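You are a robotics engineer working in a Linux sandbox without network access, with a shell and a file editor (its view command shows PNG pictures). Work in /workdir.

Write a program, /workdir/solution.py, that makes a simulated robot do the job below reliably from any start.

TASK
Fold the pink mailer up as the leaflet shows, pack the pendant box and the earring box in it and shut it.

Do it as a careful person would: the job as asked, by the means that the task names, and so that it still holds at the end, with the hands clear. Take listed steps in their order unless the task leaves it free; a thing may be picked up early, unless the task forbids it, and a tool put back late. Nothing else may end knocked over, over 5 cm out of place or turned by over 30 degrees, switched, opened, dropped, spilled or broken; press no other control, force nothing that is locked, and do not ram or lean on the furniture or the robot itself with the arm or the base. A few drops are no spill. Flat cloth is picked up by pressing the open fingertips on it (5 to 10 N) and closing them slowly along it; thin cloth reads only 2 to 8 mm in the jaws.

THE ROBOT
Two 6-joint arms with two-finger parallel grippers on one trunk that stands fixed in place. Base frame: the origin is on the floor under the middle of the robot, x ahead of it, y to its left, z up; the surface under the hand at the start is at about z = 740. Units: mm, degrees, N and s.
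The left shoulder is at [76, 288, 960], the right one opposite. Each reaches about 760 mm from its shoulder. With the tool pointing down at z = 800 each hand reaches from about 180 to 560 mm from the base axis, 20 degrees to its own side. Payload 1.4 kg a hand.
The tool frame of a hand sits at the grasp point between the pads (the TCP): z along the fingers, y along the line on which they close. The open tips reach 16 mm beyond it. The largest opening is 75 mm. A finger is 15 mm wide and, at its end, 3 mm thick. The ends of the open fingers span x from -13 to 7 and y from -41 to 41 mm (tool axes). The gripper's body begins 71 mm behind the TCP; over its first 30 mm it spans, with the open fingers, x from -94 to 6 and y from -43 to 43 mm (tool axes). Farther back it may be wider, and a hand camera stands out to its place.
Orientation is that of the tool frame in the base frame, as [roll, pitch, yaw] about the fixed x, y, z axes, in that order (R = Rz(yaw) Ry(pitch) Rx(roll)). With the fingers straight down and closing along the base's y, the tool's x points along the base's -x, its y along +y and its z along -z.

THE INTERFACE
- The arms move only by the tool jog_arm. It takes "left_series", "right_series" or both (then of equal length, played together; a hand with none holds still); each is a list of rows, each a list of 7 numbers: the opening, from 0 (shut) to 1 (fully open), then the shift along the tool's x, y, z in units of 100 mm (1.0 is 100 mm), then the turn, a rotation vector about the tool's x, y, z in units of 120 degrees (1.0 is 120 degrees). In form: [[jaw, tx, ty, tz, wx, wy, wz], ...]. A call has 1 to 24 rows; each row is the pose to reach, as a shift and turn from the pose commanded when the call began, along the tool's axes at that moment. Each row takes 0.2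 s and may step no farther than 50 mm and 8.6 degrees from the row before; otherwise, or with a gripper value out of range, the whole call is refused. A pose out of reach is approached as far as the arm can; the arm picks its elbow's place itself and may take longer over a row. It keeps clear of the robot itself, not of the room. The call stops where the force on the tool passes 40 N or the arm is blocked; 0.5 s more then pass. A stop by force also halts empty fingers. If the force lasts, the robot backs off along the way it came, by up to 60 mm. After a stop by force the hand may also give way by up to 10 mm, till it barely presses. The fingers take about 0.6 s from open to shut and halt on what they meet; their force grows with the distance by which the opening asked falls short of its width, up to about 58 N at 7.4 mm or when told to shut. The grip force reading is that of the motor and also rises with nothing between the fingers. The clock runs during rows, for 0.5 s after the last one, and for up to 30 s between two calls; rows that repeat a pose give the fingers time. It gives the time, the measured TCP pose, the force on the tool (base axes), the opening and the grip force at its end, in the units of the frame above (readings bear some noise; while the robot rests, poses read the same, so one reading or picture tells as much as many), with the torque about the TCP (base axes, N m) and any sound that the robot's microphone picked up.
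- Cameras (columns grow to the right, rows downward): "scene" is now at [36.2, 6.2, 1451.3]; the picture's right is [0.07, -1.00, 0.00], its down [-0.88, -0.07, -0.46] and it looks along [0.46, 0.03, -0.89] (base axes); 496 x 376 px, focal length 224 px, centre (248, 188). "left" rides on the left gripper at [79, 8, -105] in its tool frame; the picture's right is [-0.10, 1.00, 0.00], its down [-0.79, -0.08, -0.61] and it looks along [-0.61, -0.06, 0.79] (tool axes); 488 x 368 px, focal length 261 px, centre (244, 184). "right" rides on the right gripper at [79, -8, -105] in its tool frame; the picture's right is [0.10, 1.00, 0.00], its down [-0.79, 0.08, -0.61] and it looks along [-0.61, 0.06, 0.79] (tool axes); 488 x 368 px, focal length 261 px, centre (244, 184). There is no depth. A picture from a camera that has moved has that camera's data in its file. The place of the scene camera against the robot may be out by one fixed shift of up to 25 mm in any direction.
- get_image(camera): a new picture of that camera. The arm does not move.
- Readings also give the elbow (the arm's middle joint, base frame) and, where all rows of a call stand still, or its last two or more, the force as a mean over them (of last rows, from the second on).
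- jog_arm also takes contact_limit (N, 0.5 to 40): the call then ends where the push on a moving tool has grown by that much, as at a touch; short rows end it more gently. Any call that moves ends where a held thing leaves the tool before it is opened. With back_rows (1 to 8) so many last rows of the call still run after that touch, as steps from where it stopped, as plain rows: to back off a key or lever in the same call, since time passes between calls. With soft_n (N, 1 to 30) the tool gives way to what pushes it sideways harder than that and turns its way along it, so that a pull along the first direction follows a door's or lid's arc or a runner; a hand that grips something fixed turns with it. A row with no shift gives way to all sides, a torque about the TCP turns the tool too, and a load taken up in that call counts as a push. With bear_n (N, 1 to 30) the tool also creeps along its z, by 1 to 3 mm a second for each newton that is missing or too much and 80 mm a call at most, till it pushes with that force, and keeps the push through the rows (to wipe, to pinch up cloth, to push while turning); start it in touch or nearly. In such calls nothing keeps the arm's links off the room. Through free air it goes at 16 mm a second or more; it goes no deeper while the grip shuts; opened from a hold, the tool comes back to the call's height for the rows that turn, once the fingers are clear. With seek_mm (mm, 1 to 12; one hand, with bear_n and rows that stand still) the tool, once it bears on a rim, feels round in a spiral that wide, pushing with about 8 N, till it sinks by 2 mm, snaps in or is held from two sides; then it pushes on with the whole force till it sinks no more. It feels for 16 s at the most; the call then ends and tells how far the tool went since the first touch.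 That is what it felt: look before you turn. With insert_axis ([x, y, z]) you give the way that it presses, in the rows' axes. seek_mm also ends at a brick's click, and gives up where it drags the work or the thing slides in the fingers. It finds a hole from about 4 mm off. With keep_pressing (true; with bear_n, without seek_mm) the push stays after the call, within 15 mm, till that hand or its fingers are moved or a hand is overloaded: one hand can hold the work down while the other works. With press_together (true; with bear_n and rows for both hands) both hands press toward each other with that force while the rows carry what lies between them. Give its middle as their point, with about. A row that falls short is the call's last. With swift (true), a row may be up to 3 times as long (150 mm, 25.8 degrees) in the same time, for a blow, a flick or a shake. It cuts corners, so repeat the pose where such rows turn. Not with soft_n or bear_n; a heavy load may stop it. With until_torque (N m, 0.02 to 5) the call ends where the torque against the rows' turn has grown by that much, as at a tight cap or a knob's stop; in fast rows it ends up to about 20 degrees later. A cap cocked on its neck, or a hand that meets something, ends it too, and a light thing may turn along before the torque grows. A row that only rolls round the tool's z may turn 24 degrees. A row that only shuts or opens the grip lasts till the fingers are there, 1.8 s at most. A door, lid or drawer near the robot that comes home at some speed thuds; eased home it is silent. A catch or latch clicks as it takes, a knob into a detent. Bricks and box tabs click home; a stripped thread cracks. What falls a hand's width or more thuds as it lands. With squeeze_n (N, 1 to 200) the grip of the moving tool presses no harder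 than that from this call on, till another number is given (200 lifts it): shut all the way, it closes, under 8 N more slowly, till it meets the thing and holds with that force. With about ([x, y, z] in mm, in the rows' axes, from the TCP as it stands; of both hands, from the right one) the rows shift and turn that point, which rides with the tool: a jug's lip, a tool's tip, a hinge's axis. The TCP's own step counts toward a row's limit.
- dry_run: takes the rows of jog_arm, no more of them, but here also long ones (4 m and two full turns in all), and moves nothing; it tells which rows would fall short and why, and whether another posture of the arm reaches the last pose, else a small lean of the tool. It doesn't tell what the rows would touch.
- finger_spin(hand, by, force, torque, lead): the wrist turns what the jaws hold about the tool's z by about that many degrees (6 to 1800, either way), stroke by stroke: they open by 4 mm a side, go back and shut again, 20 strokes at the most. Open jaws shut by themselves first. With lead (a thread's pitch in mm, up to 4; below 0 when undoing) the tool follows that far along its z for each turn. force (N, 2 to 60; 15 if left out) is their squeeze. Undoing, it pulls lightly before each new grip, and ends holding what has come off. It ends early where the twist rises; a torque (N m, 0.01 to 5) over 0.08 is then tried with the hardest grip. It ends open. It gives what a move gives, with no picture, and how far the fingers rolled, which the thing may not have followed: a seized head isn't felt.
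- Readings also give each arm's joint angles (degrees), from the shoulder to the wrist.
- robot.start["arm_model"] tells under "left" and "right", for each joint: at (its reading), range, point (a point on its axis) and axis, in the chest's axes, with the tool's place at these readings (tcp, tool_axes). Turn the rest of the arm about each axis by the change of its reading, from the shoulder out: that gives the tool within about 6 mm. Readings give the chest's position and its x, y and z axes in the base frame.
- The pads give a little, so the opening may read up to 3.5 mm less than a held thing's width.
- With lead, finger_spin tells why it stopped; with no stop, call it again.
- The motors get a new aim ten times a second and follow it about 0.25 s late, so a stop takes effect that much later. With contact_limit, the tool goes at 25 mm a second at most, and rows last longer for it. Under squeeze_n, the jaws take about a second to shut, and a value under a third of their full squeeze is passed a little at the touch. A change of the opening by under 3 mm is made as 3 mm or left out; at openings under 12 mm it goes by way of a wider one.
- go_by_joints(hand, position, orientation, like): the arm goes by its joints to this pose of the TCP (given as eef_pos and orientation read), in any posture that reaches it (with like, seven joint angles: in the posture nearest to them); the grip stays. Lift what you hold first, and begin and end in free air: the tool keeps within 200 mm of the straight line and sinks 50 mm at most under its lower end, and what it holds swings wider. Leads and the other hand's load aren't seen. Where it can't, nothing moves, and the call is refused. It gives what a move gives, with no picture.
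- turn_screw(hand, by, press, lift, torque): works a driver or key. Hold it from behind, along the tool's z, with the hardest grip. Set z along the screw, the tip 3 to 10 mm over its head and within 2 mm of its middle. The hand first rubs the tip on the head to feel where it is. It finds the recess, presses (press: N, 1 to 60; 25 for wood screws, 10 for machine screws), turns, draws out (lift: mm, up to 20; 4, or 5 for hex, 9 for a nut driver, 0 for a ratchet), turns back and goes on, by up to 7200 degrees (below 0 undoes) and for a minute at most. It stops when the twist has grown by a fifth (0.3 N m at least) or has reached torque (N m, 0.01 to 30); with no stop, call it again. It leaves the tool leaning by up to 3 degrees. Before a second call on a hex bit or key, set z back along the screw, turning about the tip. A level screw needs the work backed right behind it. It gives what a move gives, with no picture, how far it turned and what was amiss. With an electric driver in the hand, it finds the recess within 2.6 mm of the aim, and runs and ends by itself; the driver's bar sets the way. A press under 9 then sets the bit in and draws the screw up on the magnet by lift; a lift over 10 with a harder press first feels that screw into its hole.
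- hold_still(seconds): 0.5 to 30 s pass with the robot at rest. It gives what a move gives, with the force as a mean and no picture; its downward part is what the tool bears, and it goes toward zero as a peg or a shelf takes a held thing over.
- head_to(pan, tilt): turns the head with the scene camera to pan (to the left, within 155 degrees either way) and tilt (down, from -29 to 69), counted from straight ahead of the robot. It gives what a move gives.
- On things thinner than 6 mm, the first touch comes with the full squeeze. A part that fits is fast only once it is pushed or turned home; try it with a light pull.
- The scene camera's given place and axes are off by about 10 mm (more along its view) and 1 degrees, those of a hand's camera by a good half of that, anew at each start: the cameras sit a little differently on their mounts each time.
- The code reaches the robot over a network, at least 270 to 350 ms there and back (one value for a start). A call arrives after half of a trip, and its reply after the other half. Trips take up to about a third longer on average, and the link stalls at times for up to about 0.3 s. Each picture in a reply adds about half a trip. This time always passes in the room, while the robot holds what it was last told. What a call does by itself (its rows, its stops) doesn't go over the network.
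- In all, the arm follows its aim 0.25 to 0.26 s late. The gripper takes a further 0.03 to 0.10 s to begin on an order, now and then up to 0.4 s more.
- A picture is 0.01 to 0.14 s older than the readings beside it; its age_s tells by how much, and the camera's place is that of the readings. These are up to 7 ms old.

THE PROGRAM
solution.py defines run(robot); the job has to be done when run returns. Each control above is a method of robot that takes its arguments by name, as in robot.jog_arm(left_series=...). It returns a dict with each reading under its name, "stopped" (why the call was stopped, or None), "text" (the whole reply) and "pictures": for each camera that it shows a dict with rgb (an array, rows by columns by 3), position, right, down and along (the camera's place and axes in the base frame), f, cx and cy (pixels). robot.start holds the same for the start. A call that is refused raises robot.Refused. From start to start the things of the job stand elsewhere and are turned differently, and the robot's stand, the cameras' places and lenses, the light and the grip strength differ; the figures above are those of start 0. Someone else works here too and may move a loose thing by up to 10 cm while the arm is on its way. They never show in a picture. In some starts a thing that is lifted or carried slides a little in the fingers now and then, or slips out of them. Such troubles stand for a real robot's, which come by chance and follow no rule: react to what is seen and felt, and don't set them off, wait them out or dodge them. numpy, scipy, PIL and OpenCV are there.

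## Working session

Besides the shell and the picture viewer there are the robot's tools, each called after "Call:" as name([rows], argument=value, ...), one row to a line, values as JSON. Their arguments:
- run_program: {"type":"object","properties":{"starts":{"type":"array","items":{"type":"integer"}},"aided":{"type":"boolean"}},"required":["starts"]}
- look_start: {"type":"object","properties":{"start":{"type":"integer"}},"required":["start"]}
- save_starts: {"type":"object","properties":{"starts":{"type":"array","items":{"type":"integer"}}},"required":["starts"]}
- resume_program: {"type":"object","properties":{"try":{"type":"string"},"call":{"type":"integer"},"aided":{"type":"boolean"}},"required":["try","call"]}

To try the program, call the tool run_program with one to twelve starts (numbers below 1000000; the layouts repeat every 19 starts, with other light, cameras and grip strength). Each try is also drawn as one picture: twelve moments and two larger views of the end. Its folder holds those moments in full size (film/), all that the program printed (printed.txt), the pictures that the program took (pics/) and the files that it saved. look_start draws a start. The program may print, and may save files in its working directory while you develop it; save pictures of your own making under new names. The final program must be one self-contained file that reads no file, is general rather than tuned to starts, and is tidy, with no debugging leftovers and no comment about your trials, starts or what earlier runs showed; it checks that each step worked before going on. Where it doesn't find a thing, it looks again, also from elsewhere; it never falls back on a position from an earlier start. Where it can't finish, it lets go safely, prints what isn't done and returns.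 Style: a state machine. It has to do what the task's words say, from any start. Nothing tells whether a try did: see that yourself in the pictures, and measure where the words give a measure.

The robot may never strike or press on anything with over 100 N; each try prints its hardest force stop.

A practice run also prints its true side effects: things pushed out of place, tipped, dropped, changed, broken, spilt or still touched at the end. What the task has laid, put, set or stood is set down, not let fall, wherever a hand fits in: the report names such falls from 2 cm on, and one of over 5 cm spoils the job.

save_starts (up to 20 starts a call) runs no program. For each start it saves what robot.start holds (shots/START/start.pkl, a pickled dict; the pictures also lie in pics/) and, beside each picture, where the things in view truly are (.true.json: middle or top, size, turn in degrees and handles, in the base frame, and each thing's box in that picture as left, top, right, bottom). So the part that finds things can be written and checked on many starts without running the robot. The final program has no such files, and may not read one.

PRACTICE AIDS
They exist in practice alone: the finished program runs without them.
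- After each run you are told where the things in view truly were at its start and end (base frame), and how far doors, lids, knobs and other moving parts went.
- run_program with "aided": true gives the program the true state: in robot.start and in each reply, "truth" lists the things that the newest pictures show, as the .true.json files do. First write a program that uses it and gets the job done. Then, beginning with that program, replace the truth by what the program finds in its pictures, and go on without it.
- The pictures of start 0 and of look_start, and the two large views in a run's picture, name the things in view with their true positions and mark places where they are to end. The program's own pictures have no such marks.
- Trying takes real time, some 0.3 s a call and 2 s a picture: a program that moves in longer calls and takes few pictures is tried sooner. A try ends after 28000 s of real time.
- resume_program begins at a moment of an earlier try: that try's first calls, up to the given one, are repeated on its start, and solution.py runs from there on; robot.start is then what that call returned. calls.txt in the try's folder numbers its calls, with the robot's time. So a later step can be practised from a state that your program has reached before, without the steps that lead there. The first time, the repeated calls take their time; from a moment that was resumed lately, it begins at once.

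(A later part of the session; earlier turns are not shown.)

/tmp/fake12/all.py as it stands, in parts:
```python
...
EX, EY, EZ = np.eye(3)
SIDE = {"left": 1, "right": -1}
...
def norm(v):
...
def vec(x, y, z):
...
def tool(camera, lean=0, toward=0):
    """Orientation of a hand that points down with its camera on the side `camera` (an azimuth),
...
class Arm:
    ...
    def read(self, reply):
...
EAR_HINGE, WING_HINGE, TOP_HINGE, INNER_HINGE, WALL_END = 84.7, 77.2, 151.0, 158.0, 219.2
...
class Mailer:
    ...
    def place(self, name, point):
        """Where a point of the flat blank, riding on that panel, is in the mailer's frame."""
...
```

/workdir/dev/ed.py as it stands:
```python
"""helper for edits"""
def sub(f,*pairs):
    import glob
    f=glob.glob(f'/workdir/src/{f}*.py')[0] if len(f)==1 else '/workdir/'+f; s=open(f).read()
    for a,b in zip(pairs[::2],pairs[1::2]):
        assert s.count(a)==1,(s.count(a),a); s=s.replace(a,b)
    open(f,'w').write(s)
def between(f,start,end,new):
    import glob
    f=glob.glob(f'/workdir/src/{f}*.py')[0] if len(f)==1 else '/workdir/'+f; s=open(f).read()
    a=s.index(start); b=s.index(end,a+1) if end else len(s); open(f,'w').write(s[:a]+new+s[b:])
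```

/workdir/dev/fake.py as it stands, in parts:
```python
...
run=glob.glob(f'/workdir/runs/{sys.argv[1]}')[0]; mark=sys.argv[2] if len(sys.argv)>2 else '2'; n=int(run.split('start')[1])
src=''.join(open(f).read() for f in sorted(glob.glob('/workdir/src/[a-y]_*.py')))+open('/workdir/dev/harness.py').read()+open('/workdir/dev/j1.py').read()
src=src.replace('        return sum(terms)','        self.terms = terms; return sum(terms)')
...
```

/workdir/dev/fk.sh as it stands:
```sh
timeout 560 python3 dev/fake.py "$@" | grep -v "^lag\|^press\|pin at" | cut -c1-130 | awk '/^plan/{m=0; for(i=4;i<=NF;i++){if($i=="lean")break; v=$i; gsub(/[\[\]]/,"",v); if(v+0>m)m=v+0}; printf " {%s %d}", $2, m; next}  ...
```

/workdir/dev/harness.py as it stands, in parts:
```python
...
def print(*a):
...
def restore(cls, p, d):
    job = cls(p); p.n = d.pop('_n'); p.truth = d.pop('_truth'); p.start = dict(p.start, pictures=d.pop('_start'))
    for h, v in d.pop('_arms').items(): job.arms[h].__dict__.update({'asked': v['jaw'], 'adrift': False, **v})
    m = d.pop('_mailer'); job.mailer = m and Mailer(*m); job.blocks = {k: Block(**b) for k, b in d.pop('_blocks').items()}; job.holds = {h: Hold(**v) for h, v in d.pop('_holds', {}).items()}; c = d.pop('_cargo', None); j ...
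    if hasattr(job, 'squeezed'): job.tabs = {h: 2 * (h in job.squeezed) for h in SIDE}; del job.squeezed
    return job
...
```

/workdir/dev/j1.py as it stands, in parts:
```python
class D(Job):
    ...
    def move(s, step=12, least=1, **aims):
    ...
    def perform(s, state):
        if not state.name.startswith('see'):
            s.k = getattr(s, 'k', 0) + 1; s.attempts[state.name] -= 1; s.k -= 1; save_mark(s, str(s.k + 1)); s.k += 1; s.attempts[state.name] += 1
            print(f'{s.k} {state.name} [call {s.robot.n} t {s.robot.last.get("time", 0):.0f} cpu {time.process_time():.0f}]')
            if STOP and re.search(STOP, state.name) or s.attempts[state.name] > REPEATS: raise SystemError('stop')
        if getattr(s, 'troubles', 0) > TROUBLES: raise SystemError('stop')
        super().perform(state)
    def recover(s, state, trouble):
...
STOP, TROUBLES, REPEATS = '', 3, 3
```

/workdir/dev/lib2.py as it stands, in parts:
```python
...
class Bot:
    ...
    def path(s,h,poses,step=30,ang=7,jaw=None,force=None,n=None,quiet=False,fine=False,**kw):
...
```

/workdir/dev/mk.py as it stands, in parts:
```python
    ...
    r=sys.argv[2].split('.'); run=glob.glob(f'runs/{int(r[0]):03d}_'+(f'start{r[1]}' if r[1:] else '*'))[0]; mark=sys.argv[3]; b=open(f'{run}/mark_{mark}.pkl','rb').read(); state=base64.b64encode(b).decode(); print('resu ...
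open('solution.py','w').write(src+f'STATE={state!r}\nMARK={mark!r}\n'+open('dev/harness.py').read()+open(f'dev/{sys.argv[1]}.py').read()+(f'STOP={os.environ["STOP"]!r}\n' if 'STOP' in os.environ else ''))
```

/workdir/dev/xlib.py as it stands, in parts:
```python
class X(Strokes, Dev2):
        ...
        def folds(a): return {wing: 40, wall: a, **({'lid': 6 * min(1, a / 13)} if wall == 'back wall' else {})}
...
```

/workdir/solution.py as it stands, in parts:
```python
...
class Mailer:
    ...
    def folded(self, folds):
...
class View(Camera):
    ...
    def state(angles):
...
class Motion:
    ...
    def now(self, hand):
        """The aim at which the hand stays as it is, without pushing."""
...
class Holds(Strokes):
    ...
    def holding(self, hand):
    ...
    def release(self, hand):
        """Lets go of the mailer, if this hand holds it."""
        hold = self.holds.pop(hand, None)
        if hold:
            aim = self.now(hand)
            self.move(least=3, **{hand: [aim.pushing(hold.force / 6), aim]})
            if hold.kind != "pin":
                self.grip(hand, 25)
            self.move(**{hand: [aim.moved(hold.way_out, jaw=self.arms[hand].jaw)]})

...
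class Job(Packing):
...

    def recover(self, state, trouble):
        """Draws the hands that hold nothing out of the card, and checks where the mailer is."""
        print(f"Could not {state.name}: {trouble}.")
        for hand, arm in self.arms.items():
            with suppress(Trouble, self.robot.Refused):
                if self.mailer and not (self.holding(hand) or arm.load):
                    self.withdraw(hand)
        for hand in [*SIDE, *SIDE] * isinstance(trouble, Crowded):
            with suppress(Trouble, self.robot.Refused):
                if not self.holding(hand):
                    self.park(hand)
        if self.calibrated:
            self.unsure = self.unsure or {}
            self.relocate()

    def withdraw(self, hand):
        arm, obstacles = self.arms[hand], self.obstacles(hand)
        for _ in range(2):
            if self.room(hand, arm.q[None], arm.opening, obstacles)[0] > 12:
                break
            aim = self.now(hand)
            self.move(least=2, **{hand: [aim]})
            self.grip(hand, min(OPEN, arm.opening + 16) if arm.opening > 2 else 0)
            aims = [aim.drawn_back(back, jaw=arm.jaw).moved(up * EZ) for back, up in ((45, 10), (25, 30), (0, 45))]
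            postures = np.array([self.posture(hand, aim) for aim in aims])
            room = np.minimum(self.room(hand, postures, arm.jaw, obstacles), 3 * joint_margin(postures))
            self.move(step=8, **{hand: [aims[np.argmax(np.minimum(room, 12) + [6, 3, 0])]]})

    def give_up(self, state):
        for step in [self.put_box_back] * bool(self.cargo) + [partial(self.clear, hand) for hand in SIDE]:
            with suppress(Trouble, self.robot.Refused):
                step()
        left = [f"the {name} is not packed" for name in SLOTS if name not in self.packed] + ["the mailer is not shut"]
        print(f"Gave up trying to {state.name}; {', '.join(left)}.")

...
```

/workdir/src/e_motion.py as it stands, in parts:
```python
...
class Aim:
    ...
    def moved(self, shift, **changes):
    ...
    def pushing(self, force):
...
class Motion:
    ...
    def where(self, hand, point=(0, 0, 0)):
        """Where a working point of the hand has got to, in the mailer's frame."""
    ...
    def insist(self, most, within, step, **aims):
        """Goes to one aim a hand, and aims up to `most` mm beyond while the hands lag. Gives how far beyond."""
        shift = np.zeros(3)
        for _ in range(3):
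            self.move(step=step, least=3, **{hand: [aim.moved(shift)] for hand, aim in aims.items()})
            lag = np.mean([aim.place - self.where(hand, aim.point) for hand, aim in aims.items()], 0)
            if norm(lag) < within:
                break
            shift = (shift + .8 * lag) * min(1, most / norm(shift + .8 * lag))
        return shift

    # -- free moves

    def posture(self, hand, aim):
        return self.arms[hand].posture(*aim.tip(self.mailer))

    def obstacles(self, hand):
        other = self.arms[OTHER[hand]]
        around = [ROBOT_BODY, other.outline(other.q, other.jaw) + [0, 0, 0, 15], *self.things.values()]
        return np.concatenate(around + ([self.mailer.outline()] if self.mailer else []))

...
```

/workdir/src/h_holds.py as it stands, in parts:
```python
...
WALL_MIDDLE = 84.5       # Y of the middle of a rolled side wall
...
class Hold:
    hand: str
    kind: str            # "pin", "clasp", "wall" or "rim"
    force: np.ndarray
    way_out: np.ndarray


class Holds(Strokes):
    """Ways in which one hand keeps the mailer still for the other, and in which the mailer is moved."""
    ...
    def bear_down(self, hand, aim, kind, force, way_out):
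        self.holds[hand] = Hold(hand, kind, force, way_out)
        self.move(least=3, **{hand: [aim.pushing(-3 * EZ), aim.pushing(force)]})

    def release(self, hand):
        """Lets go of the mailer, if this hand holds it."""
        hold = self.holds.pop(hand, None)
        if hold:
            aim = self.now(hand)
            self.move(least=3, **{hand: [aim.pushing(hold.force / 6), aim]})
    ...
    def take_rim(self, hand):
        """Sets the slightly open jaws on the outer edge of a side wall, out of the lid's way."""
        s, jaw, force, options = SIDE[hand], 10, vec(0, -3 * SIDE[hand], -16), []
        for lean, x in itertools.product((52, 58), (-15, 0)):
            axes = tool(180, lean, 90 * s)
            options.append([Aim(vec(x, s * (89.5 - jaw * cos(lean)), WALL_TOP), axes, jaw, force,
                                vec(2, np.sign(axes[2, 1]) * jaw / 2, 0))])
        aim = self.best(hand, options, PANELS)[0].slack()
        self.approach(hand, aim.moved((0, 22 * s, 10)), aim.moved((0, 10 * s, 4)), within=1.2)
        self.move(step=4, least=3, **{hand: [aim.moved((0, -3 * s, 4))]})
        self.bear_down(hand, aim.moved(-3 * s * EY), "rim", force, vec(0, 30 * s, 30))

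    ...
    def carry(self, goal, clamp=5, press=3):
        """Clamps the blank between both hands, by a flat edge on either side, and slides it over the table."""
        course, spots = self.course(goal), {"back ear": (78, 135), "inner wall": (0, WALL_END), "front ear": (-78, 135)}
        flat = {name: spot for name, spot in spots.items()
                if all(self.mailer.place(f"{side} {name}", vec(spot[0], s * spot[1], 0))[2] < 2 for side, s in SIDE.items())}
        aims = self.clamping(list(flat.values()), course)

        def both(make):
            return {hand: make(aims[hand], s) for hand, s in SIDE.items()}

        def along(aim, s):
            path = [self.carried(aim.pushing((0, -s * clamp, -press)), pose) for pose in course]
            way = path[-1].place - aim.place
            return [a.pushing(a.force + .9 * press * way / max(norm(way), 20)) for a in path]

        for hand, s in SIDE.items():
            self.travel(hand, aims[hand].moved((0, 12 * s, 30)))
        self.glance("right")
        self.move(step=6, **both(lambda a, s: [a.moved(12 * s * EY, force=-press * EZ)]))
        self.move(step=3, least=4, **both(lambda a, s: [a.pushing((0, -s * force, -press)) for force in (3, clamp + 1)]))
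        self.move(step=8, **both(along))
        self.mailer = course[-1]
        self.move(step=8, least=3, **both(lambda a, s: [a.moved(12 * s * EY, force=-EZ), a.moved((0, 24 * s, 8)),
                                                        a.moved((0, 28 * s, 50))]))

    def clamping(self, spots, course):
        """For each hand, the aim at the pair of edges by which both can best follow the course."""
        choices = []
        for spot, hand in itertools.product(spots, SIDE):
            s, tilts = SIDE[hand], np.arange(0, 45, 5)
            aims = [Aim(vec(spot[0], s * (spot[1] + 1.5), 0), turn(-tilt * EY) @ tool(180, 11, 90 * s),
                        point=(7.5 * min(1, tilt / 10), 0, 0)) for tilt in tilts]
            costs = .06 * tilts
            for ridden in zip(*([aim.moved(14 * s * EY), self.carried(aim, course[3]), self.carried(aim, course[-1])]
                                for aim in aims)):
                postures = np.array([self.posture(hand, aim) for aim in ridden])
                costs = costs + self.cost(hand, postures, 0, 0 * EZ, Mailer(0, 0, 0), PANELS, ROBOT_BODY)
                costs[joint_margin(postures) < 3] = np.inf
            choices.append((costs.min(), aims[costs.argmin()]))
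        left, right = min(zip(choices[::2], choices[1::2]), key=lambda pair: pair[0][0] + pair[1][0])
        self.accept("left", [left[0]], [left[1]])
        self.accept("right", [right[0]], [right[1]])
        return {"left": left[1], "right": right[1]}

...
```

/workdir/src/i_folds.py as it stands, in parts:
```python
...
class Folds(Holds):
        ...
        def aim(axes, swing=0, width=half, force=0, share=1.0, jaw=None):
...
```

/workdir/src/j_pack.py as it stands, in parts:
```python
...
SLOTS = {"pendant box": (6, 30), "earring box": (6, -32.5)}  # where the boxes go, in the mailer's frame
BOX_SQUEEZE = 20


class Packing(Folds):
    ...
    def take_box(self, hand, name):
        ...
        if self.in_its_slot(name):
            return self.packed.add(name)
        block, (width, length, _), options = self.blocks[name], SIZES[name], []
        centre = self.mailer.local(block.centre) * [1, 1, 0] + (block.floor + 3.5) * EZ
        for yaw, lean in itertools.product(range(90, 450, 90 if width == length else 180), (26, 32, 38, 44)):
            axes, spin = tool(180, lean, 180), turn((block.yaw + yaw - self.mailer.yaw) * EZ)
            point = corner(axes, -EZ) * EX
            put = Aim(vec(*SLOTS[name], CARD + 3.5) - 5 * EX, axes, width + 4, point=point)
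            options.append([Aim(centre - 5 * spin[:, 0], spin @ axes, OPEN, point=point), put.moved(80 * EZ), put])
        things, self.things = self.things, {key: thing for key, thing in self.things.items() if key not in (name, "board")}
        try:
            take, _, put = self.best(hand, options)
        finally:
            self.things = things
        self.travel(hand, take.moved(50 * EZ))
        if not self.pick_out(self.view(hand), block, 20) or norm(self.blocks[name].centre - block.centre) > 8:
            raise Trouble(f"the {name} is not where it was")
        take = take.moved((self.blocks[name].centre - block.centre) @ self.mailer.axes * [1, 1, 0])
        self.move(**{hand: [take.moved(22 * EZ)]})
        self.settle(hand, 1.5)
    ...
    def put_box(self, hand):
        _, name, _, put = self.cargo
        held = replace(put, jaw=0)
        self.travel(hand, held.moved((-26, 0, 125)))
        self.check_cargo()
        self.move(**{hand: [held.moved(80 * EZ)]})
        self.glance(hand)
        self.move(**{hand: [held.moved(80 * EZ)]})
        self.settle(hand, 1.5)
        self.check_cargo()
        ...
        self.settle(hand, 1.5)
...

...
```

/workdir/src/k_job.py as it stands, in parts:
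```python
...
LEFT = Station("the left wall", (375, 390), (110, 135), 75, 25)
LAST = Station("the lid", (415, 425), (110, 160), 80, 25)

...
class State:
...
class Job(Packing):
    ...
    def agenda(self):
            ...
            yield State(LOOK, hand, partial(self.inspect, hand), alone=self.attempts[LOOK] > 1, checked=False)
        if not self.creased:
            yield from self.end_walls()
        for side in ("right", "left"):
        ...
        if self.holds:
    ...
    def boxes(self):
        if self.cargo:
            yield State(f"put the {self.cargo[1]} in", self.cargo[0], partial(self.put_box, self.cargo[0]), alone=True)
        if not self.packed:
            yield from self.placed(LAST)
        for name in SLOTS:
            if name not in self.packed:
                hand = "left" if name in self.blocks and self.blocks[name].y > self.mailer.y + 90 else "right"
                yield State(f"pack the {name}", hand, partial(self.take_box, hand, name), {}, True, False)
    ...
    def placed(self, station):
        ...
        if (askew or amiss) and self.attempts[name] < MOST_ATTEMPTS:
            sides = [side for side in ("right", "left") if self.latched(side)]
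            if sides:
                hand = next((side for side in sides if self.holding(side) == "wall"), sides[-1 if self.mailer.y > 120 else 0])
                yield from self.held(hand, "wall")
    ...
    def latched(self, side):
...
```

```bash
cd /workdir; cat > /tmp/e.py <<'E'
exec(open('dev/ed.py').read())
sub('h', '''    way_out: np.ndarray

''', '''    way_out: np.ndarray
    place: np.ndarray = None  # where the fingers have come to rest on the mailer

''', '''        self.move(least=3, **{hand: [aim.pushing(-3 * EZ), aim.pushing(force)]})
''', '''        self.move(least=3, **{hand: [aim.pushing(-3 * EZ), aim.pushing(force)]})
        self.holds[hand].place = self.where(hand)

    def slipped(self, hand):
        hold = self.holds.get(hand)
        return bool(hold) and hold.kind != "pin" and (hold.place is None or norm(self.where(hand) - hold.place) > 10)
''',
'''        """Clamps the blank between both hands, by a flat edge on either side, and slides it over the table."""
        course, spots = self.course(goal), {"back ear": (78, 135), "inner wall": (0, WALL_END), "front ear": (-78, 135)}
        flat = {name: spot for name, spot in spots.items()
                if all(self.mailer.place(f"{side} {name}", vec(spot[0], s * spot[1], 0))[2] < 2 for side, s in SIDE.items())}
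        aims = self.clamping(list(flat.values()), course)
''', '''        """Clamps the mailer between both hands, by a flat edge or a wall on either side, and slides it on the table."""
        course = self.course(goal)
        edges = {"back ear": (78, 135), "inner wall": (0, WALL_END), "front ear": (-78, 135)}
        flat = [(x, y) for name, (x, y) in edges.items()
                if all(self.mailer.place(f"{side} {name}", (x, s * y, 0))[2] < 2 for side, s in SIDE.items())]
        aims = self.clamping(flat, 11, course) if flat else self.clamping([(-10, WALL_MIDDLE + 5)], 35, course)
''',
'''        self.move(step=8, **both(along))
        self.mailer = course[-1]
''', '''        paths = both(along)
        self.move(step=8, **{hand: path[:-1] for hand, path in paths.items()})
        self.insist(25, 5, 8, **{hand: path[-1] for hand, path in paths.items()})
        self.mailer = course[-1]
''',
'def clamping(self, spots, course):', 'def clamping(self, spots, lean, course):', 'tool(180, 11, 90 * s)', 'tool(180, lean, 90 * s)')
sub('e', '''lag. Gives how far beyond."""''', '''lag."""''', '''        return shift

    # -- free''', '''
    # -- free''')
sub('j', '''put.moved(80 * EZ), put])''', '''put.moved(OVER_SLOT), put.moved(80 * EZ), put])''', 'take, _, put = self.best', 'take, *_, put = self.best',
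'held.moved((-26, 0, 125))', 'held.moved(OVER_SLOT)', '''BOX_SQUEEZE = 20
''', '''OVER_SLOT = (-26, 0, 115)  # from where a box is brought in, clear of the open lid
BOX_SQUEEZE = 20
''')
sub('k', '(110, 160), 80, 25)', '(110, 160), 80, 25, 435)',
'''        if not self.creased:
            yield from''', '''        for hand in filter(self.slipped, SIDE):
            yield State(f"loosen the {hand} hand's slipped hold", hand, partial(self.release, hand))
        if not self.creased:
            yield from''',
'''        if self.cargo:
            yield State(f"put the {self.cargo[1]} in", self.cargo[0], partial(self.put_box, self.cargo[0]), alone=True)
        if not self.packed:
            yield from self.placed(LAST)
''', '''        yield from self.placed(LAST)
        if self.cargo:
            yield State(f"put the {self.cargo[1]} in", self.cargo[0], partial(self.put_box, self.cargo[0]), alone=True)
''',
'''            sides = [side for side in ("right", "left") if self.latched(side)]
            if sides:
''', '''            sides = [side for side in ("right", "left") if self.latched(side) and not self.arms[side].load
                     and self.mailer.folds[f"{side} lid wing"] < 45]
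            if sides:
''')
sub('dev/j1.py', '''        if getattr(s, 'troubles', 0) > TROUBLES''', '''        for h, hold in s.holds.items():
            if hold.kind != 'pin' and hold.place is not None and norm(s.where(h) - hold.place) > 5: print('   hold off', h, hold.kind, s.where(h) - hold.place)
        if getattr(s, 'troubles', 0) > TROUBLES''')
sub('dev/harness.py', "job.cargo = c and", "[setattr(v, 'place', job.where(h)) for h, v in job.holds.items() if v.place is None]; job.cargo = c and")
E
python3 /tmp/e.py; dev/fk.sh 105_start4 27 "tuck"; dev/fk.sh 105_start5 39; python3 dev/mk.py j1
```

```text
27 hold the left wall [call 437 t 0 cpu 1] {l 2}
28 move the mailer to work on the lid [call 443 t 15 cpu 1]
   course to 420.0 110.0 0.0  gap 100 from 100
29 put the pendant box in [call 447 t 24 cpu 2]
30 pack the pendant box [call 460 t 53 cpu 3]
31 pack the earring box [call 462 t 65 cpu 3] {r 15}
32 put the earring box in [call 469 t 87 cpu 3]
33 pack the earring box [call 477 t 104 cpu 4]
34 hold the left wall [call 479 t 113 cpu 4] {l 1}
35 fold the tuck flap [call 486 t 132 cpu 5]
STOPPED
end calls 486 t 132 cpu 5
39 tuck the flap in [call 590 t 0 cpu 1]
     aim 0 joint/table/things/other/body/fingers/cmd/lead [412   0   0   2   0   0] q [ 29  81  -6 113  87 -81]
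     aim 1 joint/table/things/other/body/fingers/cmd/lead [273   0   0   4   0   0] q [ 29  75  10 104  87 -81]
     aim 2 joint/table/things/other/body/fingers/cmd/lead [197   0   0   5   0   0   0   0] q [ 29  70  21  97  87 -81]
     aim 3 joint/table/things/other/body/fingers/cmd/lead [9 0 0 6 0 0 0 0] q [ 30  52  56  73  88 -80]
     aim 4 joint/table/things/other/body/fingers/cmd/lead [3 0 0 4 0 0 0 0] q [ 30  49  58  69  89 -80]
     aim 5 joint/table/things/other/body/fingers/cmd/lead [0 0 0 5 0 0 0 0] q [ 32  34  87  40  94 -79]
     aim 6 joint/table/things/other/body/fingers/cmd/lead [0 0 0 4 0 0 0 0] q [ 34  26 111  11  98 -78]
     aim 7 joint/table/things/other/body/fingers/cmd/lead [0 0 0 4 0 1 0 0] q [ 36  25 126 -15 103 -79] {l 999}
!! ['tuck_in', 'best', 'best', 'accept', 'accept', 'accept']
Could not tuck the flap in: the left hand has no room for its stroke.
STOPPED
end calls 590 t 0 cpu 1
```

```bash
cd /workdir; cat > /tmp/e.py <<'E'
exec(open('dev/ed.py').read())
between('k', '    def recover(self', '    def withdraw', '''    def recover(self, state, trouble):
        """Draws the hands that hold nothing out of the card, and checks where the mailer is.

        Where a state keeps failing, the holds are given up too, so that the mailer is placed and held anew.
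        """
        print(f"Could not {state.name}: {trouble}.")
        free = [hand for hand in SIDE if not self.holding(hand)]
        steps = [partial(self.withdraw, hand) for hand in free if self.mailer and not self.arms[hand].load]
        if isinstance(trouble, Crowded) or self.attempts[state.name] == 3:
            steps += [partial(self.park, hand) for hand in 2 * free]
        if self.attempts[state.name] == 3:
            steps += [partial(self.clear, hand) for hand in self.holds]
        if self.calibrated:
            steps.append(self.relocate)
            self.unsure = self.unsure or {}
        self.attempt(steps)

    def attempt(self, steps):
        for step in steps:
            with suppress(Trouble, self.robot.Refused):
                step()

''')
sub('k', '''        for step in [self.put_box_back] * bool(self.cargo) + [partial(self.clear, hand) for hand in SIDE]:
            with suppress(Trouble, self.robot.Refused):
                step()
''', '''        self.attempt([self.put_box_back] * bool(self.cargo) + [partial(self.clear, hand) for hand in 2 * list(SIDE)])
''')
sub('h', '''        hold = self.holds.pop(hand, None)
        if hold:
            aim = self.now(hand)
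''', '''        hold = self.holds.pop(hand, None)
        if hold:
            if hold.kind == "clasp" and not self.fixed:
                self.mailer = self.mailer.folded({"front wall": 55})
            aim = self.now(hand)
''') if 0 else None
E
python3 /tmp/e.py; sed -i "s/^STOP, TROUBLES, REPEATS = .*/STOP, TROUBLES, REPEATS = '', 5, 4/" dev/j1.py; python3 dev/mk.py j1; python3 -c "import ast;ast.parse(open('/workdir/solution.py').read())"
```

```text
(no output)
```

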